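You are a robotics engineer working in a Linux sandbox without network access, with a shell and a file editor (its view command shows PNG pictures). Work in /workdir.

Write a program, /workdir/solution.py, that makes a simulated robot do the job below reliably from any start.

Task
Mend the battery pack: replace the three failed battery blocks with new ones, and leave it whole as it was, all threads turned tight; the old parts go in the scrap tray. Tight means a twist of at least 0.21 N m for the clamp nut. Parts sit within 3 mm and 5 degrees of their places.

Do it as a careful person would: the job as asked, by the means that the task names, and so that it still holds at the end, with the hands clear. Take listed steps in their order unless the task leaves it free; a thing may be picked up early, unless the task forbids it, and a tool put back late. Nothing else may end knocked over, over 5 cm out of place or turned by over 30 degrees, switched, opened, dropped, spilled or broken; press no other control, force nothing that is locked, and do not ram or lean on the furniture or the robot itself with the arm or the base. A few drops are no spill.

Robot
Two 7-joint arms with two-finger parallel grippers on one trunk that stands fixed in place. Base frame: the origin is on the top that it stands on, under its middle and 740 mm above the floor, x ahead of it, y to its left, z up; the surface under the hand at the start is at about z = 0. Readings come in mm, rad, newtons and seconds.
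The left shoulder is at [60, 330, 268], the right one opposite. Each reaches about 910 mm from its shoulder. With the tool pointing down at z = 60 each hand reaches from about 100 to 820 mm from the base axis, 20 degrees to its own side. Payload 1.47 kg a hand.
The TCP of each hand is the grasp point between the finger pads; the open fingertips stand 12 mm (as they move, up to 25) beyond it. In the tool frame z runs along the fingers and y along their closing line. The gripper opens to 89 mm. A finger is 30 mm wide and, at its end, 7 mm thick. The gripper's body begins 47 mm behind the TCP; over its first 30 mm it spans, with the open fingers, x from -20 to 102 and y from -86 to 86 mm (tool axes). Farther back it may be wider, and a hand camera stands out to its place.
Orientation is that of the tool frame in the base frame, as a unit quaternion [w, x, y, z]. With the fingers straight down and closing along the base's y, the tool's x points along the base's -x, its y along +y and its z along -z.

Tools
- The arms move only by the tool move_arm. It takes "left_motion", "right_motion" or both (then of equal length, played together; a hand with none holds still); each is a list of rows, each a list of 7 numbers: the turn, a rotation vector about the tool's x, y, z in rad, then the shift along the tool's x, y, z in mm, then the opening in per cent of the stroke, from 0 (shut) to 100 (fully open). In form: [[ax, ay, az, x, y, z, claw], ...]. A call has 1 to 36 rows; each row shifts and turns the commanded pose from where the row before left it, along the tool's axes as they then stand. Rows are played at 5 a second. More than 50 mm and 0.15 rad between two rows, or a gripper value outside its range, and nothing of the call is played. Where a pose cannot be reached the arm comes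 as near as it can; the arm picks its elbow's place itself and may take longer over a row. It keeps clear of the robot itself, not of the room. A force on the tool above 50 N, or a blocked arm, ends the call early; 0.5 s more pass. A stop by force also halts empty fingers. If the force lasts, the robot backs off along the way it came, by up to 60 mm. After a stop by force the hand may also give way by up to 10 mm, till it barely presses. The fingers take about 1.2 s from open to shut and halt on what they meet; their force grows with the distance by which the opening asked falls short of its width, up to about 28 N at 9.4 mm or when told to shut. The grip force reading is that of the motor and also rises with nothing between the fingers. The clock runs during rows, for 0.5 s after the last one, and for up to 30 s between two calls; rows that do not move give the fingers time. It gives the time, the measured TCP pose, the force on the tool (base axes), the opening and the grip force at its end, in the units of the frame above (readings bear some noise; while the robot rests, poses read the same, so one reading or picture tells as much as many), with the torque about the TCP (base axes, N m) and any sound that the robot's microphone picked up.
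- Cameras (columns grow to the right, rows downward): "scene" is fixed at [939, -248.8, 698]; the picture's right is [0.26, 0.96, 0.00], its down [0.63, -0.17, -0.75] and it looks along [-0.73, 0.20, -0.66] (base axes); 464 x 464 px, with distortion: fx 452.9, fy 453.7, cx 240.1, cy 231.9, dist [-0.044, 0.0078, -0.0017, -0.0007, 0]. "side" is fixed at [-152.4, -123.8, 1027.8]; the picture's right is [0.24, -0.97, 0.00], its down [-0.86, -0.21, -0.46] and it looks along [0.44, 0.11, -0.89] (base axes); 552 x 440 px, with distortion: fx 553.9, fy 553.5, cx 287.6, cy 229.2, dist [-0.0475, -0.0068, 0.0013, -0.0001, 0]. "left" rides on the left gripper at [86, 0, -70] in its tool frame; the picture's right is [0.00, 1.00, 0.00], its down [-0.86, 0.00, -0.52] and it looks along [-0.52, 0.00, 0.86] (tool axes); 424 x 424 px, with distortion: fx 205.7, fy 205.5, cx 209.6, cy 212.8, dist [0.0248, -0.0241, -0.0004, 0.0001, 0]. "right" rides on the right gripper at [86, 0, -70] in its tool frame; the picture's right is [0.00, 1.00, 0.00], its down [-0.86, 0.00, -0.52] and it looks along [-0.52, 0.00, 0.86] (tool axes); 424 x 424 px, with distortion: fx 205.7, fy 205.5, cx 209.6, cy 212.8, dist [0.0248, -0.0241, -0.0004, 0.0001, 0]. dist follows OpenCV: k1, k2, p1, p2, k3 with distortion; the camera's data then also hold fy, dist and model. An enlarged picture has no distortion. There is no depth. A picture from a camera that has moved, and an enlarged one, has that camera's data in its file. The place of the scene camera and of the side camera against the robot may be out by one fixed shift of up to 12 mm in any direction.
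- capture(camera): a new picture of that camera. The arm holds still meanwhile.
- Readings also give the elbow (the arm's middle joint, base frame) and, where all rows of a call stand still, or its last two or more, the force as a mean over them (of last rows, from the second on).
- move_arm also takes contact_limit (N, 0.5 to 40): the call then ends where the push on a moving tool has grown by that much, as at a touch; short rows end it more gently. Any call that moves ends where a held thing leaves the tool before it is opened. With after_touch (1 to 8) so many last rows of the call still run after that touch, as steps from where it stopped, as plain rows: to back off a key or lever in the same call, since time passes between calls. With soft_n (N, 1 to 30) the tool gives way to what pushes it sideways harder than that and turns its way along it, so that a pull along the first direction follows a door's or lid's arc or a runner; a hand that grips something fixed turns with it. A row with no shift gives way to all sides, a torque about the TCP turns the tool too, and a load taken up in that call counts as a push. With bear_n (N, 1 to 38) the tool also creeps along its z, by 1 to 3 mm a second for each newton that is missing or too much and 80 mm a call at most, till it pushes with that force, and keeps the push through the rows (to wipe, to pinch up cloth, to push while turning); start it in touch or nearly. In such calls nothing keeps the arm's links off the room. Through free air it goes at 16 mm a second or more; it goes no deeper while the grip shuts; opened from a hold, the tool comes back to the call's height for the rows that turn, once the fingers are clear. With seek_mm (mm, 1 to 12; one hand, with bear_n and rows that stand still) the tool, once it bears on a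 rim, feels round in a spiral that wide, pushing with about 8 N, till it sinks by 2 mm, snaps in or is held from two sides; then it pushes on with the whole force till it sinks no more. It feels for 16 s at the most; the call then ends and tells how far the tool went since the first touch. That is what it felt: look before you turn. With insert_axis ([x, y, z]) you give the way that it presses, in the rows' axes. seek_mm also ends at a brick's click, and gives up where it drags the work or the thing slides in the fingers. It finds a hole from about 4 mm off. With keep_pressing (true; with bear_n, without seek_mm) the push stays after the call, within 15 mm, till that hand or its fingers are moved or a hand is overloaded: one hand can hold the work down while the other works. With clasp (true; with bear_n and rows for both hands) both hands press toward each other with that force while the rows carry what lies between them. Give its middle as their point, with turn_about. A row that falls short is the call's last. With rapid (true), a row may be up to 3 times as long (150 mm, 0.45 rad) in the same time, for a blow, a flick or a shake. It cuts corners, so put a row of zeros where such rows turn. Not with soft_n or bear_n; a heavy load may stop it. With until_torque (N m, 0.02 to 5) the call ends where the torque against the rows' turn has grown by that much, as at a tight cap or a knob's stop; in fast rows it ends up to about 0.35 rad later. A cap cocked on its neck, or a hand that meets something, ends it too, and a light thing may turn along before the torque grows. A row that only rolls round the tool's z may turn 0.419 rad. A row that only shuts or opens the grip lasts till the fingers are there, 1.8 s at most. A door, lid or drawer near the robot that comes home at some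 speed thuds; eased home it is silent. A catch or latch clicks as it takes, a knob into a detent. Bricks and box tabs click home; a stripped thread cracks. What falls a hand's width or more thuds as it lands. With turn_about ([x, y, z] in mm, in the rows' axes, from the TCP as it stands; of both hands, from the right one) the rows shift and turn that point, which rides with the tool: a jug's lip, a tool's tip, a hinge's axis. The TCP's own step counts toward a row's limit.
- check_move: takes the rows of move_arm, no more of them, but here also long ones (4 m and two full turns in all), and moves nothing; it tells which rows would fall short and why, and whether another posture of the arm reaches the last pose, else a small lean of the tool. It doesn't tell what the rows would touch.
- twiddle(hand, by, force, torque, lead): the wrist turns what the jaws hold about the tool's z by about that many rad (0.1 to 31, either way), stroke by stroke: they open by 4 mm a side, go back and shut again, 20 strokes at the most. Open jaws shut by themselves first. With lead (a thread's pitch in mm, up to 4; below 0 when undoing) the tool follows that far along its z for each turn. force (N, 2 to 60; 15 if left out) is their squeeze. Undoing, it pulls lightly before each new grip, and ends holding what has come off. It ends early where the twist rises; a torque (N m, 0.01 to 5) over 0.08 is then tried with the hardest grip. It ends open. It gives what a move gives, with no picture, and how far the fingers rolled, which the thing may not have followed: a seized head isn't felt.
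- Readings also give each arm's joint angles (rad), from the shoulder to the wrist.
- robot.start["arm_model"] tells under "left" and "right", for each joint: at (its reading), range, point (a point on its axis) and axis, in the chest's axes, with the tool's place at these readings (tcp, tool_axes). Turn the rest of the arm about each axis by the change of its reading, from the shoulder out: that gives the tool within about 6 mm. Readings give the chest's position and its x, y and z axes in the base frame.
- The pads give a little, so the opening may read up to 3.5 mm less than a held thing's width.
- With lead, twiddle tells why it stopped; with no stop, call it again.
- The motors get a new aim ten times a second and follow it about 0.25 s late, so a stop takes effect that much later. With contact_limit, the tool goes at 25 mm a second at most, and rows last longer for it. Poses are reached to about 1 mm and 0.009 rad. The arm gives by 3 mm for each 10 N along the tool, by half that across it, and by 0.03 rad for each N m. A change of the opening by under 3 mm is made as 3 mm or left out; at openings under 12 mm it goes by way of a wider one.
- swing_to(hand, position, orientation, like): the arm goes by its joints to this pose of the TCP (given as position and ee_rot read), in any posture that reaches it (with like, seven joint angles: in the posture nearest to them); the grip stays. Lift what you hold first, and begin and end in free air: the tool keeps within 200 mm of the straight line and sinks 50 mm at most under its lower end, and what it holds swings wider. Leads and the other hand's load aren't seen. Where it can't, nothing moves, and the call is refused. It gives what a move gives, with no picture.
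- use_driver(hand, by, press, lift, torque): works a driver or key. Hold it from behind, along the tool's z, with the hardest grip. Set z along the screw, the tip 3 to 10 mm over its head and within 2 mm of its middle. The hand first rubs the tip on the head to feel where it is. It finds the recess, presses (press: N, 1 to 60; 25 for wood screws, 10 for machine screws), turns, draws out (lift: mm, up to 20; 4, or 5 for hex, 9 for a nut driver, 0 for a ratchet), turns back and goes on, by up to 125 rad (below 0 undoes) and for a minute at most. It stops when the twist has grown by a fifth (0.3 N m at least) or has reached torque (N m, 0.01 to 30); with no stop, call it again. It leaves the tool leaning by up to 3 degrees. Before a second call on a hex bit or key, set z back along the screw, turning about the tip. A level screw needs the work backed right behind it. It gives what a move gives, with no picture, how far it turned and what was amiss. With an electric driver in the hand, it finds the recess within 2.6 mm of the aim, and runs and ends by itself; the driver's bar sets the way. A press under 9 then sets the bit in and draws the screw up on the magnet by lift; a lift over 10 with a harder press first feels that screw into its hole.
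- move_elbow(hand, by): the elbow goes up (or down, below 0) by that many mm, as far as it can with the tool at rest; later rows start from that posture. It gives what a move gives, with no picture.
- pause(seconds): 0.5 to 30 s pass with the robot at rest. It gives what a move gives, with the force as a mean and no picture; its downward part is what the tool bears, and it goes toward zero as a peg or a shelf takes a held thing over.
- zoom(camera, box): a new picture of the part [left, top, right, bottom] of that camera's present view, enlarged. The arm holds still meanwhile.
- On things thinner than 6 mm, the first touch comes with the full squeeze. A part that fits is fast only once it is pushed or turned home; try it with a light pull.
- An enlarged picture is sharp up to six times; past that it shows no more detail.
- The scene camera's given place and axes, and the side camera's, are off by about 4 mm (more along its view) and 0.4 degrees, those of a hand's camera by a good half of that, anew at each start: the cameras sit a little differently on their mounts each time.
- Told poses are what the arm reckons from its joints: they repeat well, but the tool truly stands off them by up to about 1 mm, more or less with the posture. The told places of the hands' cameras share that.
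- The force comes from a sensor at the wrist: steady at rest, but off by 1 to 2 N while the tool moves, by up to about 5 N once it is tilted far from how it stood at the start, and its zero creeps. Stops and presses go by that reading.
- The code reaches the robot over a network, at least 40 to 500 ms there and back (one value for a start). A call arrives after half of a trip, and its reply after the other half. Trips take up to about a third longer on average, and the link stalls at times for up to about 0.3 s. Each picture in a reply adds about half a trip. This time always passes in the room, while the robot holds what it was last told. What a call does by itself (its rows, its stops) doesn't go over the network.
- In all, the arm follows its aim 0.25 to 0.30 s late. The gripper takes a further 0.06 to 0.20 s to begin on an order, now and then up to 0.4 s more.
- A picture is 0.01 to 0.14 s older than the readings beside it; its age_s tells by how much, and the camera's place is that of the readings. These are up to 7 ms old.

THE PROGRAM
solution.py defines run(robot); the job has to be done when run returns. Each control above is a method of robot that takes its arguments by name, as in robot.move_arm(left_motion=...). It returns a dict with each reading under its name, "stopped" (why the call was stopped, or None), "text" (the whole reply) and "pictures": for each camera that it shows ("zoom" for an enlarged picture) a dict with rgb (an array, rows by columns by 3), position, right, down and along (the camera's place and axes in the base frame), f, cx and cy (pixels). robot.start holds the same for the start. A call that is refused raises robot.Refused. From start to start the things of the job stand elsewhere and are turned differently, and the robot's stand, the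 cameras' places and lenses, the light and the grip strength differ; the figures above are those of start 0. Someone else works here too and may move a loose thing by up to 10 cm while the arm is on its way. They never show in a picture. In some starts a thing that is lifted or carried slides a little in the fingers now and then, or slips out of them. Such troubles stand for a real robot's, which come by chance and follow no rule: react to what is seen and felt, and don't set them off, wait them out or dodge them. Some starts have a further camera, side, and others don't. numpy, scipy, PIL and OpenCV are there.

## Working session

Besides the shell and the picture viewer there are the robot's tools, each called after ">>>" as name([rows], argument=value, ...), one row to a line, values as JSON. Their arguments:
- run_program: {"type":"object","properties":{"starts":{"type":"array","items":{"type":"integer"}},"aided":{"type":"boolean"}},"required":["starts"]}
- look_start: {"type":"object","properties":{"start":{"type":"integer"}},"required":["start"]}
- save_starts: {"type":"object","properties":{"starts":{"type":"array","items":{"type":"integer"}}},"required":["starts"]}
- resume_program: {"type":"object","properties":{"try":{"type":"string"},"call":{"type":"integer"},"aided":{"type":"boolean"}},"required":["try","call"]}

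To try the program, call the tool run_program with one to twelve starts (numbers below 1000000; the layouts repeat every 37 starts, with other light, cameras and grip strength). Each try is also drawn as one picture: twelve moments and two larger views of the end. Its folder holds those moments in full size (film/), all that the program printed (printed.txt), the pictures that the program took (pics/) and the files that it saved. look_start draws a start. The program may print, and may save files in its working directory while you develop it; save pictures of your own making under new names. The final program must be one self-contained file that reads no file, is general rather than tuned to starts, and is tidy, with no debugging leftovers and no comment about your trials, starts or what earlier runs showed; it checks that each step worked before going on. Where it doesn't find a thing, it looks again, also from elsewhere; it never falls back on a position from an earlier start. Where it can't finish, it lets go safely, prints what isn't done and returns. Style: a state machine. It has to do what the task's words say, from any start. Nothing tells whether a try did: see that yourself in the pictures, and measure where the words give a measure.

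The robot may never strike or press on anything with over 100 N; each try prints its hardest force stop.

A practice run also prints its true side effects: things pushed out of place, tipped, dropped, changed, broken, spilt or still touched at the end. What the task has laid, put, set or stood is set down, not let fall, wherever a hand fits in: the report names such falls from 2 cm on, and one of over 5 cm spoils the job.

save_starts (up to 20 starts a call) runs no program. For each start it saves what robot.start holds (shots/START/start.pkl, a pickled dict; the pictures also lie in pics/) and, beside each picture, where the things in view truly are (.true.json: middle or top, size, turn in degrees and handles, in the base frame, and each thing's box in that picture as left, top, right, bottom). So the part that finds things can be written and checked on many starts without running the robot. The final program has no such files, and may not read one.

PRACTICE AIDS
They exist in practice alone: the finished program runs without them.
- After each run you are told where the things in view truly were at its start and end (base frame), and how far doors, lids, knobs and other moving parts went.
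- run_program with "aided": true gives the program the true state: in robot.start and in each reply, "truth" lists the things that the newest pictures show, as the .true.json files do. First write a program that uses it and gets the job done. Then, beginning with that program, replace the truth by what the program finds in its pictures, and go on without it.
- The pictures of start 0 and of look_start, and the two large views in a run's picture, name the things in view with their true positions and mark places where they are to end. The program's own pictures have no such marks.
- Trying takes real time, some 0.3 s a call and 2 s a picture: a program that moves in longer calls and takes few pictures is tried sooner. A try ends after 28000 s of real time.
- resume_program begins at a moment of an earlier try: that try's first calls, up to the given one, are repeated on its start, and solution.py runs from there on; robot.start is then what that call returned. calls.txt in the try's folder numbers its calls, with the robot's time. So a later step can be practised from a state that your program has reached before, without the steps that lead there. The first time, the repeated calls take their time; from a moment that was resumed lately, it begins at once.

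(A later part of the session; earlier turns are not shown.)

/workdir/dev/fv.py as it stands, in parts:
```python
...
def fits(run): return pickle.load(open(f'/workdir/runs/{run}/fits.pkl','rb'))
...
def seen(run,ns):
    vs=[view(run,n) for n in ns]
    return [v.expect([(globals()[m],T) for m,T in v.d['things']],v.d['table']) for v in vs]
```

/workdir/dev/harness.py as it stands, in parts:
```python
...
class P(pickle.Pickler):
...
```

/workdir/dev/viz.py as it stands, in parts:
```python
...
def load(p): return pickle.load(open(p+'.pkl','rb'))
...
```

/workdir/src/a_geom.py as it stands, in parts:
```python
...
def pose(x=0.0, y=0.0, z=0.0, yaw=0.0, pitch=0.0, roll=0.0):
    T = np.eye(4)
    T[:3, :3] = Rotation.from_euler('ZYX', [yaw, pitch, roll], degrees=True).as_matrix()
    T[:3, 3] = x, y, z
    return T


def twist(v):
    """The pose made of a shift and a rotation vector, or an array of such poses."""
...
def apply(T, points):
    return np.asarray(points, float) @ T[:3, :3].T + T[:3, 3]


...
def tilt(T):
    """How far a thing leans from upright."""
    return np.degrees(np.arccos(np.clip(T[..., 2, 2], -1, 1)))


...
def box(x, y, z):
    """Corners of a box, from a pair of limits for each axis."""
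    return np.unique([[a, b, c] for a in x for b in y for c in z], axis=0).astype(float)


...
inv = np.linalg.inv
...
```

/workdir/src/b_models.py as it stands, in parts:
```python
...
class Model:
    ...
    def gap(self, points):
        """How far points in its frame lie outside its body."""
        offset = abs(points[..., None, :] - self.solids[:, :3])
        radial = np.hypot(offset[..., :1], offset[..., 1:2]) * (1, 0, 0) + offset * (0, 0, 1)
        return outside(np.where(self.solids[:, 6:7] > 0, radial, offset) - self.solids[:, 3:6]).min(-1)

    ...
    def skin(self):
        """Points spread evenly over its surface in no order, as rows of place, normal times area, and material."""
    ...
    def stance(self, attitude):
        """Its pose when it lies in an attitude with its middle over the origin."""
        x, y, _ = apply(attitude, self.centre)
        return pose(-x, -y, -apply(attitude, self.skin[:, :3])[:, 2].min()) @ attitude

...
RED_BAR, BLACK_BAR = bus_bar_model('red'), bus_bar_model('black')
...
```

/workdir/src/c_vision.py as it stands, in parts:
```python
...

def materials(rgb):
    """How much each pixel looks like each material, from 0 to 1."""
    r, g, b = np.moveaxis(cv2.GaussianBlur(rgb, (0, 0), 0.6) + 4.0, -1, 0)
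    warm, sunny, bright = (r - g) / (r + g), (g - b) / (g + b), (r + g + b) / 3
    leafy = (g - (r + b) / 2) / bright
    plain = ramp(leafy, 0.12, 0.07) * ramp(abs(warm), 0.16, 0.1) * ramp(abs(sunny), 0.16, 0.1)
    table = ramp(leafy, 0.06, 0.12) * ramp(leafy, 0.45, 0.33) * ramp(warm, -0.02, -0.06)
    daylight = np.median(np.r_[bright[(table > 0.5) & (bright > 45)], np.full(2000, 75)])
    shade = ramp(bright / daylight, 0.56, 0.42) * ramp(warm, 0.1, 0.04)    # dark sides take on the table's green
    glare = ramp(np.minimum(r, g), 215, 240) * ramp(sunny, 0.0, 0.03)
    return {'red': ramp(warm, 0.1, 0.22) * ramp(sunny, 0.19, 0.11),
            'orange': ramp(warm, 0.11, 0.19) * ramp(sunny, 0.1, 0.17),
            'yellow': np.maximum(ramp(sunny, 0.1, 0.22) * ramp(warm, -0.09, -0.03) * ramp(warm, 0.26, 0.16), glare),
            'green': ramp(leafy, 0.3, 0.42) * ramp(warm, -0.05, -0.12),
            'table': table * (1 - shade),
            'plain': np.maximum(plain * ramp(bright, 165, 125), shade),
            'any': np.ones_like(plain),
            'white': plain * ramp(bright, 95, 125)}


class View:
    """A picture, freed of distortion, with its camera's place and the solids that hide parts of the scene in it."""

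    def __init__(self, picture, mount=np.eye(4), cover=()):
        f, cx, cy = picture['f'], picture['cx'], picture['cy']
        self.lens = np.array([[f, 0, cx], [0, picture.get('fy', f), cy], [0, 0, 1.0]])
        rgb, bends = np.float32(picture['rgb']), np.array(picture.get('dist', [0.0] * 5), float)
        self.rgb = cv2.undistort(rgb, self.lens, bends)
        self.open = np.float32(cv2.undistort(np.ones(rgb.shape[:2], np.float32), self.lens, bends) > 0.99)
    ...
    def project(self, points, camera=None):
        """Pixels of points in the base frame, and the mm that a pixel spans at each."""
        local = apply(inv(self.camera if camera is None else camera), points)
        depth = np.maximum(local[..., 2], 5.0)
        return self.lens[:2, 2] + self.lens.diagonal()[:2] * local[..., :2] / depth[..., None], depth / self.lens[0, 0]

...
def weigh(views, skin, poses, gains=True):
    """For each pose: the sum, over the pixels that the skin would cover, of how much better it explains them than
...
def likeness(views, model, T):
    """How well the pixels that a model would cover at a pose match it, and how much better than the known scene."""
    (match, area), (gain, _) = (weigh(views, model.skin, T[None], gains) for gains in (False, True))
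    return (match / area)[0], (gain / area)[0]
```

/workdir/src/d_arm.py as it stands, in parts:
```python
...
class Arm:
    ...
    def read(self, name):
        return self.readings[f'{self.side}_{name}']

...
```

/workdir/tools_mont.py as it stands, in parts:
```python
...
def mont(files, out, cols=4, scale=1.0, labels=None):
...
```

```bash
cd /workdir && cat > dev/cases.py <<'E'
"""collects the close-look searches with their truth"""
from fv import *
import os
NAME={'NEW_BLOCK':'battery block','FAILED_BLOCK':'failed battery block','RED_BAR':'red bus bar','BLACK_BAR':'black bus bar','CLAMP_BAR':'clamp bar','NUT':'clamp nut'}
def cases():
    out=[]
    for run in sorted(os.listdir('/workdir/runs')):
        if run<'024' or not os.path.exists(f'/workdir/runs/{run}/fits.pkl'): continue
        try: F=fits(run)
        except Exception as e: continue
        last=[]
        for f in F:
            if f['who']!='search/seen_at' or f['model'] not in NAME: continue
            ds=[pickle.load(open(f'/workdir/runs/{run}/v/{n:03d}.pkl','rb')) for n in f['views']]
            if 'things' not in ds[0]: continue
            close=ds[0]['tool'][2,3]<280 and len(ds)<=4
            known=[apply(T,globals()[m].centre) for m,T in ds[0]['things'] if m==f['model']]
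            ts={tuple(t['centre']):t for d in ds for t in d['truth'] or [] if t['name']==NAME[f['model']] and 'centre' in t}
            ts=[t for t in ts.values() if all(np.linalg.norm(np.array(t['centre'])-k)>12 for k in known)]
            if not ts: continue
            c=apply(f['result'],globals()[f['model']].centre); t=min(ts,key=lambda t:np.linalg.norm(c-t['centre']))
            key=(f['model'],close,t['tilt']//10,*(np.array(t['centre'])//(400 if run=='040_start152' else 15)))
            if key in last: continue
            last.append(key)
            out.append(dict(run=run,views=f['views'],model=f['model'],T=f['result'],truth=t,close=close))
    return out
if __name__=='__main__':
    cs=cases(); pickle.dump(cs,open('/workdir/tmp/cases.pkl','wb'))
    print(len(cs),sum(c['close'] for c in cs))
E
cd dev && python cases.py
cat > t10.py <<'E'
from fv import *
import time
cs=[c for c in pickle.load(open('/workdir/tmp/cases.pkl','rb')) if c['close']]
def gapto(points,things): return min(m.gap(apply(inv(T),points)).min() for m,T in things)
def flat(views,model,T):
    seeds=[]; c=apply(T,model.centre)
    for steps,att in model.rests:
        up=T[:3,:3]@att[2,:3]
        if steps%1==0 and up[2]>0.3:
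            turn=np.eye(4); turn[:3,:3]=Rotation.align_vectors([(0,0,1)],[up])[0].as_matrix()
            seeds.append(pose(*c[:2],apply(model.stance(att),model.centre)[2])@turn@pose(*-c)@T)
    if not seeds: return None
    poses=np.array(seeds); rnd=np.random.default_rng(0); skin=model.skin[:2000]
    sc=weigh(views,skin,poses)[0]
    for step in (4,4,3,3,2,2,1.5,1,1,0.7,0.7,0.5):
        mv=twist(step*np.array([1,1,0,0,0,80/np.linalg.norm(model.half)])*rnd.normal(size=(len(poses),8,6))*rnd.choice((0,0.4,1),(len(poses),8,6)))
        mid=twist(np.c_[(poses@np.r_[model.centre,1])[:,:3],np.zeros((len(poses),3))])[:,None]
        tr=mid@mv@inv(mid)@poses[:,None]; t=weigh(views,skin,tr.reshape(-1,4,4))[0].reshape(-1,8); b=t.max(1)>sc
        poses[b],sc[b]=tr[b,t.argmax(1)[b]],t.max(1)[b]
    return poses[sc.argmax()]
for c in cs:
    m=globals()[c['model']]; t=c['truth']; T=c['T']
    if t['centre'][2]>60: continue
    vs=seen(c['run'],c['views']); things=[(globals()[n],P) for n,P in vs[0].d['things']]
    R=flat(vs,m,T)
    if R is None: print(c['run'],'none'); continue
    g0,g1=(weigh(vs,m.skin,P[None]) for P in (T,R))
    print(c['run'][:3],c['run'][9:].ljust(3),str(c['views'][0]).rjust(3),c['model'][:7].ljust(7),f"true z{t['centre'][2]:3.0f} t{t['tilt']:3.0f} | free t{tilt(T):3.0f} e{np.linalg.norm(apply(T,m.centre)-t['centre']):4.1f} gap{gapto(apply(T,m.skin[:600,:3]),things):4.0f} | flat t{tilt(R):3.0f} e{np.linalg.norm(apply(R,m.centre)-t['centre']):4.1f} gap{gapto(apply(R,m.skin[:600,:3]),things):4.0f} ratio {g1[0][0]/g0[0][0]:.2f} dmatch {likeness(vs,m,R)[0]-likeness(vs,m,T)[0]:.2f}")
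E
time python t10.py
```

```text
213 106
024 0    37 BLACK_B true z 12 t  0 | free t  4 e 0.7 gap  55 | flat t  0 e 0.7 gap  56 ratio 0.99 dmatch -0.01
024 0    45 NEW_BLO true z 33 t  0 | free t  0 e 2.0 gap  41 | flat t  0 e 2.6 gap  42 ratio 0.98 dmatch -0.01
024 0    64 NEW_BLO true z 13 t 90 | free t 89 e 0.6 gap  17 | flat t 90 e 0.5 gap  18 ratio 0.99 dmatch 0.00
024 0    74 NEW_BLO true z 13 t 90 | free t 90 e 2.0 gap  41 | flat t 90 e 1.1 gap  41 ratio 0.98 dmatch -0.01
024 0    84 NEW_BLO true z 48 t 90 | free t 89 e 2.6 gap  33 | flat t 90 e 2.5 gap  33 ratio 0.98 dmatch -0.00
024 0    94 NEW_BLO true z 33 t  0 | free t  6 e 2.9 gap  51 | flat t  0 e 1.6 gap  47 ratio 0.98 dmatch 0.01
024 3    60 NEW_BLO true z 33 t  0 | free t  0 e 1.2 gap 218 | flat t  0 e 1.1 gap 218 ratio 0.99 dmatch -0.00
024 3    75 RED_BAR true z 12 t  0 | free t  3 e 1.3 gap  46 | flat t  0 e 1.6 gap  46 ratio 0.99 dmatch 0.00
025 12   53 NEW_BLO true z 33 t  0 | free t  1 e 1.5 gap  49 | flat t  0 e 1.7 gap  49 ratio 1.01 dmatch -0.00
025 5    76 NUT     true z 15 t180 | free t179 e 1.8 gap   8 | flat t180 e 1.7 gap   8 ratio 0.99 dmatch -0.00
025 5    87 NUT     true z 14 t 90 | free t 91 e 1.7 gap 256 | flat t 90 e 1.7 gap 256 ratio 0.99 dmatch -0.00
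025 5    98 NUT     true z 15 t  0 | free t  3 e 1.4 gap 257 | flat t  0 e 1.2 gap 258 ratio 0.98 dmatch -0.01
026 39   29 NUT     true z 14 t 90 | free t 89 e 0.1 gap   5 | flat t 90 e 0.4 gap   5 ratio 1.00 dmatch -0.00
026 39   38 NUT     true z 14 t 90 | free t 88 e 1.3 gap  14 | flat t 90 e 0.7 gap  14 ratio 0.99 dmatch -0.00
026 39   49 NUT     true z 15 t  0 | free t  1 e 1.4 gap  73 | flat t  0 e 1.1 gap  73 ratio 0.99 dmatch 0.00
026 47   44 CLAMP_B true z  9 t104 | free t111 e 0.3 gap  30 | flat t104 e 0.5 gap  30 ratio 0.98 dmatch 0.00
034 12    7 CLAMP_B true z 12 t  0 | free t  5 e 3.1 gap  33 | flat t  0 e 0.4 gap  33 ratio 0.97 dmatch 0.00
034 12   25 CLAMP_B true z  9 t104 | free t 98 e 1.0 gap  38 | flat t104 e 0.6 gap  39 ratio 0.99 dmatch 0.00
034 12   36 CLAMP_B true z 12 t  0 | free t  0 e 1.8 gap  34 | flat t  0 e 0.2 gap  34 ratio 0.99 dmatch 0.00
034 12   47 CLAMP_B true z 12 t  0 | free t  0 e 1.8 gap 107 | flat t  0 e 0.7 gap 107 ratio 0.99 dmatch 0.00
034 12   58 CLAMP_B true z  9 t104 | free t122 e 1.2 gap  51 | flat t104 e 0.7 gap  51 ratio 0.99 dmatch 0.02
034 12   66 NEW_BLO true z 33 t  0 | free t  0 e 1.0 gap  52 | flat t  0 e 1.2 gap  51 ratio 0.99 dmatch -0.01
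034 12   77 CLAMP_B true z  9 t104 | free t 98 e 0.7 gap  46 | flat t104 e 0.6 gap  46 ratio 0.98 dmatch 0.00
034 12   88 CLAMP_B true z 12 t  0 | free t  0 e 1.7 gap  43 | flat t  0 e 0.7 gap  43 ratio 0.99 dmatch 0.00
034 12   99 RED_BAR true z 12 t  0 | free t  0 e 1.8 gap  50 | flat t  0 e 0.8 gap  52 ratio 0.99 dmatch 0.00
034 12  110 RED_BAR true z 12 t  0 | free t  0 e 1.7 gap  49 | flat t  0 e 0.4 gap  49 ratio 0.99 dmatch 0.00
034 12  121 RED_BAR true z  8 t 90 | free t 89 e 1.8 gap  58 | flat t 90 e 0.9 gap  58 ratio 0.99 dmatch -0.00
034 12  132 RED_BAR true z  8 t 90 | free t 89 e 1.5 gap  66 | flat t 90 e 0.8 gap  66 ratio 0.99 dmatch -0.00
034 12  143 RED_BAR true z 12 t  0 | free t  0 e 1.6 gap  78 | flat t  0 e 0.4 gap  78 ratio 0.99 dmatch -0.00
037 84   51 NEW_BLO true z 33 t  0 | free t  3 e 1.4 gap  50 | flat t  0 e 1.1 gap  50 ratio 1.00 dmatch 0.02
037 91   59 NEW_BLO true z 33 t  0 | free t  1 e 1.2 gap  46 | flat t  0 e 0.7 gap  47 ratio 0.97 dmatch -0.00
037 93   51 NEW_BLO true z 33 t  0 | free t  3 e 2.0 gap  51 | flat t  0 e 1.2 gap  50 ratio 0.99 dmatch 0.02
038 81   51 NEW_BLO true z 33 t  0 | free t  2 e 1.3 gap  27 | flat t  0 e 1.4 gap  26 ratio 0.96 dmatch -0.01
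038 81   59 NEW_BLO true z 33 t  0 | free t  1 e 1.9 gap 157 | flat t  0 e 1.5 gap 158 ratio 1.01 dmatch 0.00
038 81   67 NEW_BLO true z 33 t  0 | free t  1 e 1.2 gap  32 | flat t  0 e 1.4 gap  32 ratio 0.99 dmatch -0.01
038 81   75 BLACK_B true z 12 t  0 | free t  2 e 1.0 gap   0 | flat t  0 e 0.7 gap   0 ratio 0.99 dmatch -0.00
038 81   83 NUT     true z 15 t  0 | free t177 e14.3 gap  39 | flat t180 e 1.5 gap  39 ratio 0.64 dmatch -0.12
038 85   50 BLACK_B true z  8 t 90 | free t 87 e 2.6 gap  39 | flat t 90 e 2.1 gap  39 ratio 0.98 dmatch -0.02
038 85   61 BLACK_B true z  8 t 90 | free t 89 e 1.4 gap  45 | flat t 90 e 1.4 gap  45 ratio 0.97 dmatch -0.02
038 85   72 BLACK_B true z 12 t  0 | free t  0 e 1.1 gap  31 | flat t  0 e 1.1 gap  31 ratio 0.99 dmatch -0.00
039 114  55 NEW_BLO true z 33 t  0 | free t  2 e 1.6 gap  52 | flat t  0 e 1.3 gap  52 ratio 0.99 dmatch 0.00
039 116  55 NEW_BLO true z 33 t  0 | free t  4 e 1.8 gap  53 | flat t  0 e 1.0 gap  52 ratio 0.97 dmatch -0.01
039 123  55 NEW_BLO true z 33 t  0 | free t  3 e 1.8 gap  44 | flat t  0 e 1.3 gap  44 ratio 0.99 dmatch -0.01
039 123  69 NEW_BLO true z 33 t  0 | free t  4 e 2.0 gap  49 | flat t  0 e 1.7 gap  52 ratio 0.99 dmatch -0.00
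039 123  84 RED_BAR true z  8 t 90 | free t 76 e 3.6 gap  26 | flat t 90 e 0.7 gap  27 ratio 0.96 dmatch 0.01
039 123 105 RED_BAR true z  8 t 90 | free t 76 e 4.0 gap  25 | flat t 90 e 0.6 gap  21 ratio 0.92 dmatch 0.01
039 123 113 RED_BAR true z  8 t 90 | free t 78 e 2.4 gap  42 | flat t 90 e 1.0 gap  41 ratio 0.94 dmatch 0.01
039 123 124 RED_BAR true z 12 t  0 | free t  0 e 1.0 gap  39 | flat t  0 e 1.1 gap  39 ratio 1.00 dmatch 0.00
039 127  70 CLAMP_B true z 12 t  0 | free t  1 e 2.5 gap  42 | flat t  0 e 0.9 gap  41 ratio 0.99 dmatch 0.00
039 129  59 NEW_BLO true z 33 t  0 | free t  1 e 0.3 gap  57 | flat t  0 e 0.5 gap  57 ratio 0.98 dmatch -0.01
039 129  77 BLACK_B true z 12 t  0 | free t  2 e 1.7 gap  49 | flat t  0 e 1.5 gap  49 ratio 0.99 dmatch -0.01
040 148  31 NUT     true z 14 t 90 | free t 86 e 1.6 gap  10 | flat t 90 e 0.7 gap  10 ratio 0.98 dmatch -0.01
040 148  42 NUT     true z 14 t 90 | free t 90 e 1.3 gap  70 | flat t 90 e 0.5 gap  71 ratio 0.98 dmatch -0.01
040 148  53 NUT     true z 15 t  0 | free t  2 e 0.8 gap  80 | flat t  0 e 0.5 gap  81 ratio 0.99 dmatch -0.00
040 148  96 BLACK_B true z 46 t 88 | free t 81 e 1.2 gap  -1 | flat t 90 e41.1 gap -11 ratio 0.14 dmatch -0.21
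040 148 107 BLACK_B true z  8 t 90 | free t 85 e 1.0 gap  54 | flat t 90 e 1.1 gap  55 ratio 0.95 dmatch -0.03
040 148 118 BLACK_B true z 12 t  0 | free t  1 e 1.3 gap  42 | flat t  0 e 1.5 gap  42 ratio 0.98 dmatch -0.01
040 148 127 BLACK_B true z 12 t  0 | free t  4 e 0.8 gap  22 | flat t  0 e 0.9 gap  22 ratio 0.98 dmatch -0.01
040 148 147 NUT     true z 12 t 73 | free t 75 e 1.0 gap 100 | flat t 90 e 1.8 gap 100 ratio 0.88 dmatch -0.04
040 148 158 NUT     true z 15 t  0 | free t  2 e 1.6 gap 107 | flat t  0 e 1.4 gap 107 ratio 0.99 dmatch -0.00
040 149  55 NEW_BLO true z 56 t 28 | free t 32 e 2.7 gap  -0 | flat t  0 e23.6 gap  -2 ratio 0.23 dmatch -0.33
040 149  65 NEW_BLO true z 33 t  0 | free t  1 e 1.3 gap  53 | flat t  0 e 1.0 gap  54 ratio 0.94 dmatch -0.03
040 150  35 CLAMP_B true z 12 t  0 | free t  8 e 2.0 gap  22 | flat t  0 e 1.4 gap  20 ratio 0.98 dmatch 0.01
040 150  58 NEW_BLO true z 33 t  0 | free t  5 e 2.1 gap  17 | flat t  0 e 1.2 gap  15 ratio 1.00 dmatch 0.01
040 151  33 NUT     true z 15 t  0 | free t  3 e 1.7 gap  37 | flat t  0 e 1.7 gap  37 ratio 1.00 dmatch -0.00
040 151  90 BLACK_B true z 12 t  0 | free t  0 e 3.7 gap   8 | flat t  0 e 3.7 gap   8 ratio 1.00 dmatch -0.00
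040 151 120 NEW_BLO true z 33 t  0 | free t  4 e 4.9 gap  42 | flat t  0 e 2.9 gap  44 ratio 0.98 dmatch -0.01
040 152  50 BLACK_B true z 51 t122 | free t116 e 0.8 gap   0 | flat t 90 e45.7 gap -10 ratio 0.18 dmatch -0.27
040 152  61 BLACK_B true z  8 t 90 | free t 56 e 4.5 gap  57 | flat t  0 e 5.8 gap  57 ratio 0.91 dmatch -0.02
040 152  85 BLACK_B true z  8 t 90 | free t 59 e 4.7 gap  35 | flat t  0 e 6.1 gap  34 ratio 0.89 dmatch -0.04
040 154  44 NUT     true z 15 t  0 | free t  3 e 1.5 gap  52 | flat t  0 e 0.7 gap  52 ratio 0.99 dmatch -0.01
040 154  64 CLAMP_B true z 12 t  0 | free t  1 e 1.9 gap  49 | flat t  0 e 0.2 gap  49 ratio 0.99 dmatch 0.00
040 154 103 BLACK_B true z 12 t  0 | free t  1 e 1.6 gap  50 | flat t  0 e 1.1 gap  50 ratio 0.99 dmatch -0.01
040 154 116 CLAMP_B true z 12 t  0 | free t  1 e 1.7 gap  42 | flat t  0 e 0.8 gap  42 ratio 0.99 dmatch 0.00
040 155  66 RED_BAR true z 12 t  0 | free t  8 e 0.8 gap  52 | flat t  0 e 1.1 gap  52 ratio 0.97 dmatch 0.02
040 155  76 RED_BAR true z 12 t  0 | free t  1 e 1.3 gap 133 | flat t  0 e 1.5 gap 133 ratio 1.00 dmatch 0.00
040 156  44 FAILED_ true z 48 t 31 | free t 27 e 3.1 gap  -3 | flat t  0 e17.4 gap  -2 ratio 0.48 dmatch -0.19
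040 156 220 FAILED_ true z 48 t 29 | free t 24 e 3.8 gap  -4 | flat t  0 e18.6 gap  -3 ratio 0.48 dmatch -0.14
040 157  41 FAILED_ true z 39 t  0 | free t  1 e 1.6 gap  -1 | flat t  0 e 6.3 gap  -2 ratio 0.72 dmatch -0.07
040 157  68 NEW_BLO true z 13 t 90 | free t 89 e 2.1 gap  24 | flat t 90 e 2.4 gap  24 ratio 1.00 dmatch -0.00
040 157  78 NEW_BLO true z 48 t 90 | free t 88 e 1.0 gap  65 | flat t 90 e 2.5 gap  65 ratio 0.96 dmatch -0.01
040 157  88 NEW_BLO true z 33 t  0 | free t  1 e 1.0 gap  50 | flat t  0 e 0.9 gap  50 ratio 0.97 dmatch -0.02
040 157 103 RED_BAR true z 12 t  0 | free t  4 e 2.6 gap  43 | flat t  0 e 0.4 gap  43 ratio 0.98 dmatch 0.01
040 157 125 NUT     true z 15 t  0 | free t  1 e 0.2 gap 128 | flat t  0 e 0.2 gap 128 ratio 1.00 dmatch -0.00
040 157 162 NUT     true z 15 t180 | free t179 e 0.5 gap  64 | flat t180 e 0.2 gap  64 ratio 1.00 dmatch 0.00
040 157 173 NUT     true z 14 t 90 | free t 92 e 0.9 gap 131 | flat t 90 e 0.4 gap 132 ratio 0.99 dmatch -0.00
040 157 184 NUT     true z 15 t  0 | free t  1 e 0.6 gap 130 | flat t  0 e 0.5 gap 130 ratio 1.00 dmatch 0.00
040 158  37 RED_BAR true z  8 t 90 | free t 78 e 9.0 gap  -3 | flat t 90 e 0.7 gap  -7 ratio 0.86 dmatch 0.05
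040 158  45 RED_BAR true z  8 t 90 | free t 75 e 8.3 gap  -2 | flat t 90 e 1.1 gap  -0 ratio 0.93 dmatch 0.05
040 158  56 RED_BAR true z  8 t 90 | free t 86 e 1.0 gap  37 | flat t 90 e 0.8 gap  37 ratio 0.99 dmatch -0.00
040 158  67 RED_BAR true z  8 t 90 | free t 90 e 0.5 gap  23 | flat t 90 e 0.6 gap  22 ratio 1.00 dmatch 0.00
040 158  78 RED_BAR true z  8 t 90 | free t 79 e 2.8 gap  34 | flat t 90 e 0.5 gap  34 ratio 0.94 dmatch 0.05
040 158  89 RED_BAR true z 12 t  0 | free t  4 e 0.8 gap  26 | flat t  0 e 1.0 gap  26 ratio 0.99 dmatch 0.02
040 159  72 CLAMP_B true z  9 t104 | free t109 e 1.6 gap   5 | flat t104 e 1.6 gap   5 ratio 0.98 dmatch 0.01
040 159  80 CLAMP_B true z  9 t104 | free t 66 e 3.9 gap   4 | flat t104 e 1.7 gap   4 ratio 0.98 dmatch 0.08
040 159  88 CLAMP_B true z  9 t104 | free t106 e 1.9 gap   3 | flat t104 e 1.1 gap   5 ratio 0.98 dmatch 0.00
040 159  99 CLAMP_B true z 12 t  0 | free t  3 e 2.8 gap  46 | flat t  0 e 0.9 gap  48 ratio 0.98 dmatch 0.00
040 159 115 NUT     true z 14 t 90 | free t 91 e 1.8 gap  54 | flat t 90 e 1.2 gap  54 ratio 0.98 dmatch -0.00
040 159 126 NUT     true z 14 t 90 | free t 89 e 1.4 gap  77 | flat t 90 e 1.2 gap  78 ratio 0.99 dmatch -0.00
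040 159 137 NUT     true z 15 t  0 | free t  2 e 1.4 gap  96 | flat t  0 e 0.7 gap  96 ratio 0.99 dmatch -0.00
real	0m22.653s
user	0m23.053s
sys	0m0.951s
```

```bash
cd /workdir/dev && cat > t11.py <<'E'
from fv import *
vs=seen('040_start152',[61,62,63,64]); ims=[]
c=np.array([500,-561,8.])
for v in vs:
    u=v.project(c)[0].astype(int); w=(slice(u[1]-35,u[1]+35),slice(u[0]-35,u[0]+35))
    ims.append(cv2.resize(np.uint8((v.rgb[w][:,:,::-1]*2).clip(0,255)),None,fx=5,fy=5,interpolation=cv2.INTER_NEAREST))
for v in vs:
    u=v.project(c)[0].astype(int); w=(slice(u[1]-35,u[1]+35),slice(u[0]-35,u[0]+35))
    ims.append(cv2.resize(np.uint8(np.dstack([v.gains[1][w]*127+128]*3)),None,fx=5,fy=5,interpolation=cv2.INTER_NEAREST))
mont(ims,'/workdir/tmp/m.png',4,1,['']*8)
v=vs[0]; u=v.project(c)[0].astype(int); print(v.rgb[u[1],u[0]-14:u[0]+24].astype(int).T)
v=vs[3]; u=v.project(c)[0].astype(int); print(v.rgb[u[1]-24:u[1]+14,u[0]].astype(int).T)
E
python t11.py
```

```text
[[32 28 25 25 28 39 50 55 54 53 51 53 54 54 42 46 52 52 53 55 57 55 53 54 60 59 58 57 59 61 62 64 64 64 65 66 68 68]
 [40 35 31 29 30 39 50 54 54 53 51 53 52 53 40 43 50 50 52 55 56 54 53 56 65 69 71 70 72 75 76 78 79 80 81 83 84 85]
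 [33 28 25 24 26 37 49 53 52 52 50 51 53 53 40 42 50 51 52 54 55 53 51 52 60 61 61 61 63 65 66 68 67 67 69 70 71 72]]
[[68 70 70 67 67 65 62 61 62 61 58 56 56 48 31 34 39 35 37 56 56 53 53 53 53 52 51 58 66 51 50 52 54 53 48 50 57 56]
 [86 86 86 84 83 81 78 75 75 73 70 68 66 55 32 28 31 29 34 54 54 51 52 53 53 51 49 56 63 50 49 51 53 52 49 54 67 70]
 [72 75 75 73 71 69 66 65 67 65 61 59 59 49 23 17 19 20 30 52 53 51 52 51 51 49 48 55 62 48 48 51 53 52 48 52 59 60]]
```

View /workdir/tmp/m.png

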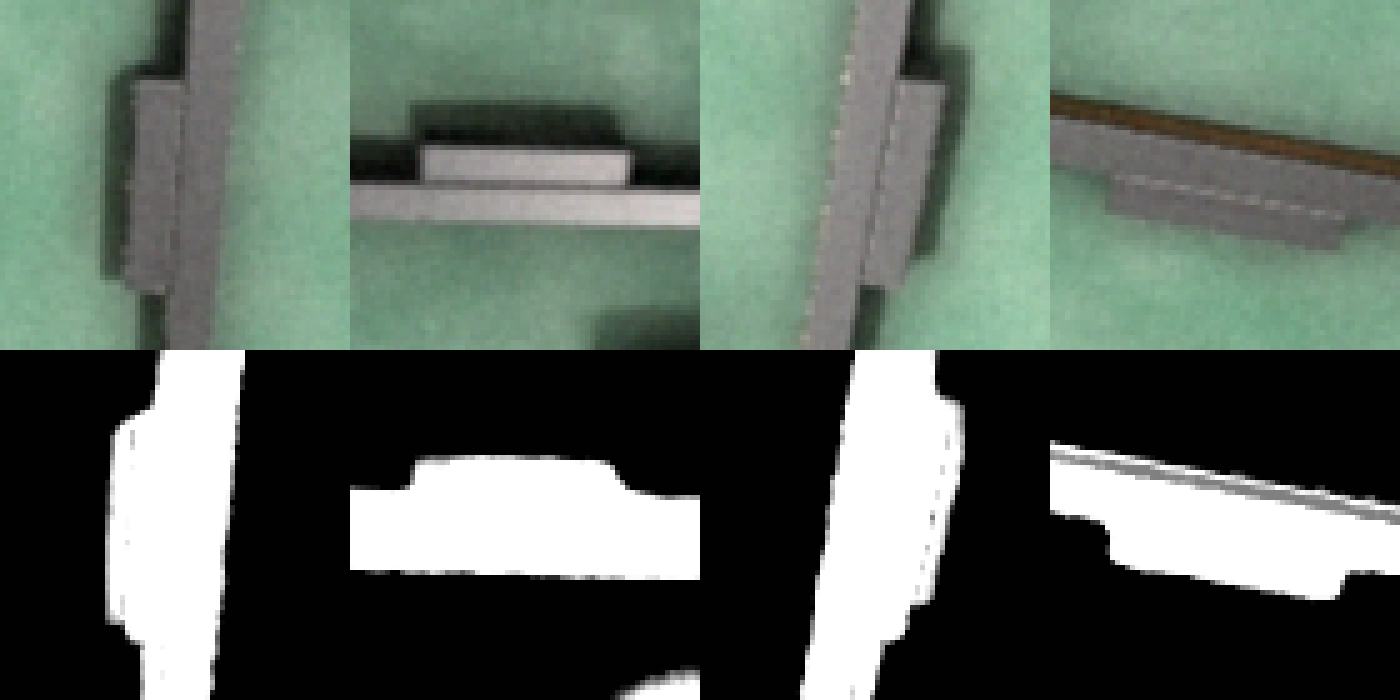

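```bash
cd /workdir/dev && cat > t11.py <<'E'
exec(open('t10.py').read().split('for c in cs:')[0].replace('return poses[sc.argmax()]','return poses,sc'))
def trimmed(vs,mode):
    for v in vs:
        if not hasattr(v,'g0'): v.g0=v.gains.copy()
        g=v.g0
        if mode==0: v.gains=g
        if mode==1: v.gains=np.stack([cv2.erode(x,cv2.getStructuringElement(cv2.MORPH_CROSS,(3,3))) for x in g])
        if mode==2: v.gains=np.stack([cv2.GaussianBlur(x,(0,0),1.5) for x in g])-0.3
        if mode==3: v.gains=np.stack([cv2.GaussianBlur(x,(0,0),2.5) for x in g])
        if mode==4: v.gains=g-0.4
for c in cs:
    m=globals()[c['model']]; t=c['truth']; T=c['T']
    if t['centre'][2]>14 or 'BAR' not in c['model']: continue
    vs=seen(c['run'],c['views']); s=''
    # make both candidates
    cen=apply(T,m.centre); side=np.sign(T[2,1]) or 1
    mid=pose(*cen)@pose(yaw=np.degrees(np.arctan2(T[1,0],T[0,0])),roll=side*50)@pose(*-m.centre)
    for mode in range(5):
        trimmed(vs,mode); P,sc=flat(vs,m,mid); right=abs(tilt(P)-t['tilt']).argmin()
        s+=f"  {sc[1-right]/sc[right]:5.2f}"
    print(c['run'][:3],c['run'][9:].ljust(3),str(c['views'][0]).rjust(3),c['model'][:7].ljust(7),f"t{t['tilt']:3.0f}",s)
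E
time python t11.py
```

```text
024 0    37 BLACK_B t  0    1.00   1.00   1.00   1.00   1.00
024 3    75 RED_BAR t  0    1.00   1.00   1.00   1.00   1.00
026 47   44 CLAMP_B t104    1.00   1.00   1.00   1.00   1.00
034 12    7 CLAMP_B t  0    1.00   1.00   1.00   1.00   1.00
034 12   25 CLAMP_B t104    1.00   1.00   1.00   1.00   1.00
034 12   36 CLAMP_B t  0    1.00   1.00   1.00   1.00   1.00
034 12   47 CLAMP_B t  0    1.00   1.00   1.00   1.00   1.00
034 12   58 CLAMP_B t104    1.00   1.00   1.00   1.00   1.00
034 12   77 CLAMP_B t104    1.00   1.00   1.00   1.00   1.00
034 12   88 CLAMP_B t  0    1.00   1.00   1.00   1.00   1.00
034 12   99 RED_BAR t  0    1.00   1.00   1.00   1.00   1.00
034 12  110 RED_BAR t  0    1.00   1.00   1.00   1.00   1.00
034 12  121 RED_BAR t 90    1.00   1.00   1.00   1.00   1.00
034 12  132 RED_BAR t 90    1.00   1.00   1.00   1.00   1.00
034 12  143 RED_BAR t  0    1.00   1.00   1.00   1.00   1.00
038 81   75 BLACK_B t  0    1.00   1.00   1.00   1.00   1.00
038 85   50 BLACK_B t 90    1.00   1.00   1.00   1.00   1.00
038 85   61 BLACK_B t 90    1.00   1.00   1.00   1.00   1.00
038 85   72 BLACK_B t  0    1.00   1.00   1.00   1.00   1.00
039 123  84 RED_BAR t 90    1.00   1.00   1.00   1.00   1.00
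039 123 105 RED_BAR t 90    1.00   1.00   1.00   1.00   1.00
039 123 113 RED_BAR t 90    1.00   1.00   1.00   1.00   1.00
039 123 124 RED_BAR t  0    1.00   1.00   1.00   1.00   1.00
039 127  70 CLAMP_B t  0    1.00   1.00   1.00   1.00   1.00
039 129  77 BLACK_B t  0    1.00   1.00   1.01   1.00   1.00
040 148 107 BLACK_B t 90    1.00   1.00   1.00   1.00   1.00
040 148 118 BLACK_B t  0    1.00   1.01   1.00   1.00   1.01
040 148 127 BLACK_B t  0    1.00   1.00   1.00   1.00   1.00
040 150  35 CLAMP_B t  0    1.00   1.00   1.00   1.00   1.00
040 151  90 BLACK_B t  0    0.99   0.99   1.00   1.00   0.99
040 152  61 BLACK_B t 90    1.00   1.00   1.00   1.00   1.00
040 152  85 BLACK_B t 90    1.00   1.00   1.00   1.00   1.00
040 154  64 CLAMP_B t  0    1.00   1.00   1.00   1.00   1.00
040 154 103 BLACK_B t  0    1.00   0.99   1.00   1.00   0.99
040 154 116 CLAMP_B t  0    1.00   1.00   1.00   1.00   1.00
040 155  66 RED_BAR t  0    1.00   1.00   1.00   1.00   1.00
040 155  76 RED_BAR t  0    1.00   1.00   1.00   1.00   1.00
040 157 103 RED_BAR t  0    1.00   1.00   1.00   1.00   1.00
040 158  37 RED_BAR t 90    1.00   1.00   1.00   1.00   1.00
040 158  45 RED_BAR t 90    1.00   1.00   1.00   1.00   1.00
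040 158  56 RED_BAR t 90    1.00   1.00   1.00   1.00   1.00
040 158  67 RED_BAR t 90    1.00   1.00   1.00   1.00   1.00
040 158  78 RED_BAR t 90    1.00   1.00   1.00   1.00   1.00
040 158  89 RED_BAR t  0    1.00   1.00   1.00   1.00   1.00
040 159  72 CLAMP_B t104    1.00   1.00   1.00   1.00   1.00
040 159  80 CLAMP_B t104    1.00   1.00   1.00   1.00   1.00
040 159  88 CLAMP_B t104    1.00   1.00   1.00   1.00   1.00
040 159  99 CLAMP_B t  0    1.00   1.00   1.00   1.00   1.00
real	0m19.761s
user	0m19.917s
sys	0m0.572s
```

```bash
cd /workdir/dev && python - <<'E'
s=open('t11.py').read()
s=s.replace("right=abs(tilt(P)-t['tilt']).argmin()","right=abs(tilt(P)-t['tilt'])<20").replace("sc[1-right]/sc[right]","sc[~right].max()/sc[right].max()")
open('t11.py','w').write(s)
E
python t11.py | awk '$(NF-4)>0.8'
```

```text
026 47   44 CLAMP_B t104    0.87   0.80   0.77   0.87   0.74
034 12   25 CLAMP_B t104    0.88   0.82   0.78   0.91   0.73
034 12   58 CLAMP_B t104    0.87   0.83   0.77   0.89   0.73
034 12   77 CLAMP_B t104    0.87   0.82   0.77   0.89   0.72
034 12  121 RED_BAR t 90    0.86   0.78   0.79   0.89   0.73
034 12  132 RED_BAR t 90    0.87   0.80   0.79   0.91   0.73
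034 12  143 RED_BAR t  0    0.83   0.81   0.78   0.86   0.73
038 85   50 BLACK_B t 90    0.87   0.76   0.76   0.91   0.68
038 85   61 BLACK_B t 90    0.86   0.76   0.75   0.90   0.64
039 123  84 RED_BAR t 90    0.90   0.81   0.83   0.91   0.80
039 123 105 RED_BAR t 90    0.94   0.83   0.85   0.92   0.87
039 123 113 RED_BAR t 90    0.91   0.81   0.82   0.90   0.82
039 127  70 CLAMP_B t  0    0.82   0.72   0.75   0.81   0.74
040 148 107 BLACK_B t 90    0.90   0.71   0.79   0.94   0.60
040 152  61 BLACK_B t 90    1.02   1.01   1.03   1.03   1.00
040 152  85 BLACK_B t 90    1.01   1.01   1.04   1.04   0.98
040 158  37 RED_BAR t 90    0.91   0.85   0.86   0.91   0.84
040 158  45 RED_BAR t 90    0.89   0.82   0.83   0.88   0.83
040 158  56 RED_BAR t 90    0.87   0.82   0.82   0.91   0.76
040 158  67 RED_BAR t 90    0.88   0.83   0.81   0.92   0.74
040 158  78 RED_BAR t 90    0.92   0.84   0.85   0.90   0.84
040 159  88 CLAMP_B t104    0.84   0.81   0.75   0.86   0.70
```

```bash
cd /workdir/dev && cat > t12.py <<'E'
exec(open('t10.py').read().split('for c in cs:')[0].replace('return poses[sc.argmax()]','return poses,sc'))
c=[c for c in cs if c['run']=='040_start152' and c['views'][0]==61][0]
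m=BLACK_BAR; vs=seen(c['run'],c['views']); P,sc=flat(vs,m,c['T']); print(tilt(P),sc,[apply(p,m.centre) for p in P],c['truth'])
ims=[]
for T in (P[tilt(P).argmax()],P[tilt(P).argmin()]):
  print([weigh([v],m.skin,T[None]) for v in vs])
  for v in vs:
    u=v.project(apply(T,m.centre))[0].astype(int); w=(slice(u[1]-35,u[1]+35),slice(u[0]-35,u[0]+35))
    im=cv2.resize(np.uint8((v.rgb[w][:,:,::-1]*2).clip(0,255)),None,fx=5,fy=5,interpolation=cv2.INTER_NEAREST)
    for s in m.solids[:2]:
        p=(v.project(apply(T,s[:3]+s[3:6]*box((-1,1),(-1,1),(-1,1))))[0]-u+35.5)*5
        cv2.polylines(im,[cv2.convexHull(p.astype(np.int32))],True,(0,255,255),1)
    ims.append(im)
mont(ims,'/workdir/tmp/m.png',4,1,['']*8)
E
python t12.py
```

```text
[ 0.  0. 90.] [0.1  0.1  0.09] [array([ 502.67, -557.75,   12.  ]), array([ 501.21, -557.55,   12.  ]), array([ 502.35, -561.6 ,    8.  ])] {'name': 'black bus bar', 'centre': [500.0, -561.0, 8.0], 'size': [298.0, 16.0, 24.0], 'yaw': 0.0, 'tilt': 90, 'foot_top_z': [0.0, 16.0]}
[(array([0.05]), array([0.05], dtype=float32)), (array([0.06]), array([0.07], dtype=float32)), (array([0.05]), array([0.05], dtype=float32)), (array([0.05]), array([0.07], dtype=float32))]
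[(array([0.06]), array([0.06], dtype=float32)), (array([0.06]), array([0.07], dtype=float32)), (array([0.06]), array([0.06], dtype=float32)), (array([0.05]), array([0.07], dtype=float32))]
```

View /workdir/tmp/m.png

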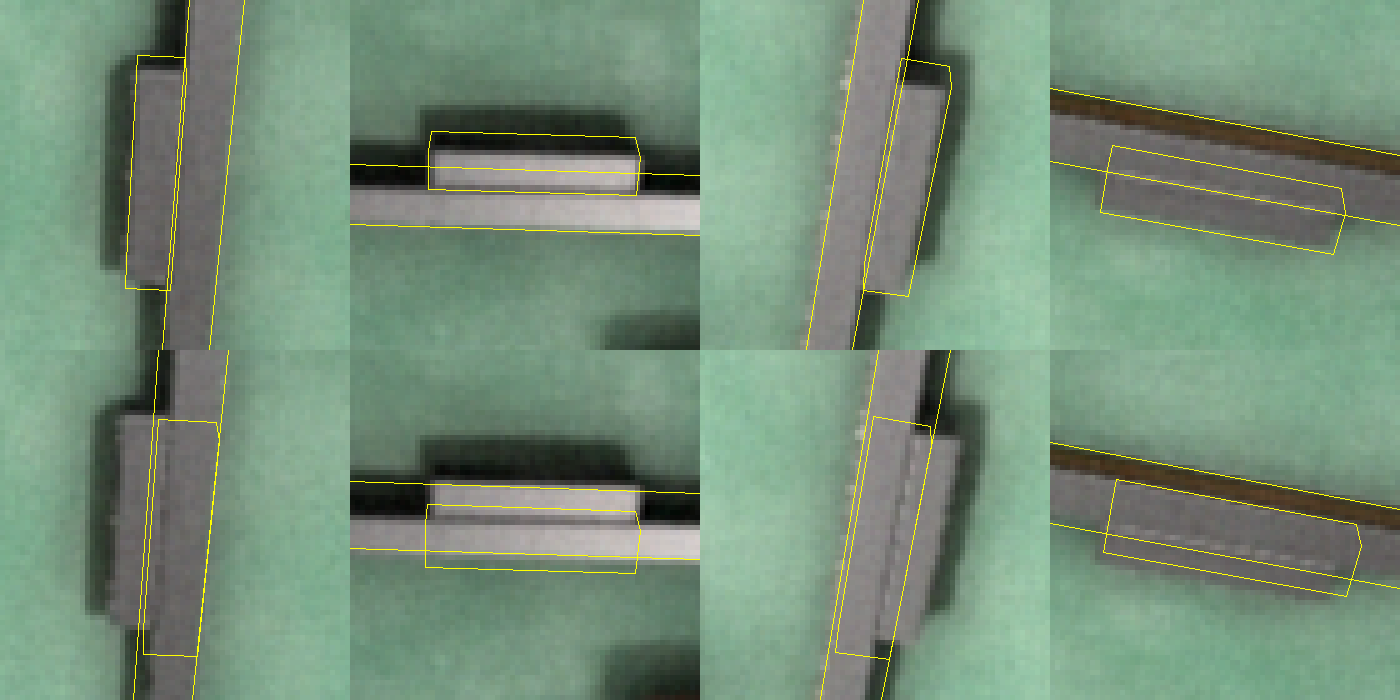

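```bash
cd /workdir/dev && cat > t11.py <<'E'
exec(open('t10.py').read().split('for c in cs:')[0].replace('return poses[sc.argmax()]','return poses,sc'))
import viz
src=open('/workdir/src/c_vision.py').read(); src=src[src.index('def materials'):src.index('class View')]
def setk(k): exec(src.replace("table * (1 - shade)",f"table * (1 - {k} * shade)"),viz.__dict__)
for c in cs:
    m=globals()[c['model']]; t=c['truth']; T=c['T']
    if t['centre'][2]>14 or 'BLACK' not in c['model']: continue
    s=''
    cen=apply(T,m.centre); side=np.sign(T[2,1]) or 1
    mid=pose(*cen)@pose(yaw=np.degrees(np.arctan2(T[1,0],T[0,0])),roll=side*50)@pose(*-m.centre)
    for k in (1,0.5,0.3,0):
        setk(k); vs=seen(c['run'],c['views']); P,sc=flat(vs,m,mid); right=abs(tilt(P)-t['tilt'])<20
        R=P[right][sc[right].argmax()]
        s+=f"  | {sc[~right].max()/sc[right].max():5.2f} e{np.linalg.norm(apply(R,m.centre)-t['centre']):.1f} g{likeness(vs,m,R)[1]:.2f}"
    print(c['run'][:3],c['run'][9:].ljust(3),str(c['views'][0]).rjust(3),c['model'][:7].ljust(7),f"t{t['tilt']:3.0f}",s)
E
python t11.py
```

```text
024 0    37 BLACK_B t  0   |  0.72 e0.4 g0.88  |  0.73 e0.9 g0.84  |  0.73 e0.9 g0.83  |  0.74 e0.4 g0.81
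038 81   75 BLACK_B t  0   |  0.68 e0.8 g0.89  |  0.68 e0.8 g0.85  |  0.68 e0.8 g0.83  |  0.68 e0.8 g0.81
038 85   50 BLACK_B t 90   |  0.87 e2.2 g0.75  |  0.85 e2.2 g0.71  |  0.84 e2.2 g0.70  |  0.83 e2.2 g0.68
038 85   61 BLACK_B t 90   |  0.86 e1.2 g0.75  |  0.84 e1.2 g0.72  |  0.83 e1.2 g0.70  |  0.82 e1.2 g0.68
038 85   72 BLACK_B t  0   |  0.67 e0.9 g0.79  |  0.67 e0.8 g0.74  |  0.67 e0.8 g0.72  |  0.67 e0.8 g0.69
039 129  77 BLACK_B t  0   |  0.68 e0.7 g0.69  |  0.71 e0.7 g0.65  |  0.72 e0.7 g0.63  |  0.74 e0.7 g0.60
040 148 107 BLACK_B t 90   |  0.90 e1.1 g0.57  |  0.90 e1.1 g0.56  |  0.89 e1.0 g0.55  |  0.89 e1.0 g0.54
040 148 118 BLACK_B t  0   |  0.62 e1.6 g0.62  |  0.61 e1.4 g0.59  |  0.61 e0.9 g0.58  |  0.61 e1.5 g0.56
040 148 127 BLACK_B t  0   |  0.72 e1.0 g0.77  |  0.72 e1.0 g0.74  |  0.72 e1.0 g0.73  |  0.73 e1.0 g0.72
040 151  90 BLACK_B t  0   |  0.74 e3.8 g0.74  |  0.74 e3.5 g0.70  |  0.74 e3.5 g0.69  |  0.73 e3.5 g0.67
040 152  61 BLACK_B t 90   |  1.02 e2.1 g0.89  |  0.97 e1.7 g0.86  |  0.95 e1.7 g0.85  |  0.92 e2.5 g0.85
040 152  85 BLACK_B t 90   |  1.01 e2.4 g0.90  |  0.97 e2.4 g0.88  |  0.96 e2.4 g0.87  |  0.94 e2.0 g0.86
040 154 103 BLACK_B t  0   |  0.74 e1.2 g0.82  |  0.75 e1.2 g0.80  |  0.75 e1.2 g0.79  |  0.76 e1.2 g0.77
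```

```bash
cd /workdir && grep -h CHART runs/040*/log.txt | cut -c1-160; cd dev; cat > t12.py <<'E'
from fv import *
vs=seen('040_start158',[96,97,98,99]); ims=[]
for v in vs: ims.append(np.uint8(v.rgb[:,:,::-1]*(0.35+0.65*(v.clear>0))[...,None]))
for v in vs:
    im=np.uint8(np.dstack([v.gains[1],v.gains[3],v.gains[2]]).clip(0,1)*255*(v.clear>0)[...,None]); ims.append(im)
    cv2.circle(im,tuple(v.project(np.array([569,-150,42.]))[0].astype(int).tolist()),12,(255,255,255))
mont(ims,'/workdir/tmp/m.png',4,1,['']*8)
E
python t12.py
```

```text
   CHART top [   5. -615.  695.  590.] leaflet [array([ 517.41,   -5.76, -109.76,    2.  ])]
   CHART top [   5. -560.  695.  645.] leaflet [array([ 574.57,  -26.97, -109.76,   -8.  ])]
   CHART top [   5. -645.  695.  545.] leaflet [array([ 610.73,  -50.64, -109.76,    2.  ])]
   CHART top [   5. -610.  695.  590.] leaflet [array([ 603.19,   20.93, -109.76,    1.  ])]
   CHART top [   5. -645.  695.  540.] leaflet [array([ 583.51,   14.46, -109.76,    5.  ])]
   CHART top [   5. -560.  695.  645.] leaflet [array([ 549.22,  -59.39, -109.76,   -2.  ])]
   CHART top [   5. -610.  695.  590.] leaflet [array([ 532.45, -141.74, -109.76,   -2.  ])]
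   CHART top [   5. -560.  695.  645.] leaflet [array([ 549.51,  -44.32, -109.76,   -2.  ])]
   CHART top [   5. -645.  695.  545.] leaflet [array([ 518.11,  -25.  , -109.76,   -0.  ])]
   CHART top [   5. -565.  695.  645.] leaflet [array([ 603.11,   -5.  , -109.76,   -0.  ])]
   CHART top [   5. -645.  695.  540.] leaflet [array([ 501.67,  151.6 , -109.76,   -1.  ])]
   CHART top [   5. -510.  695.  645.] leaflet [array([ 613.11,  137.5 , -109.76,   -0.  ])]
```

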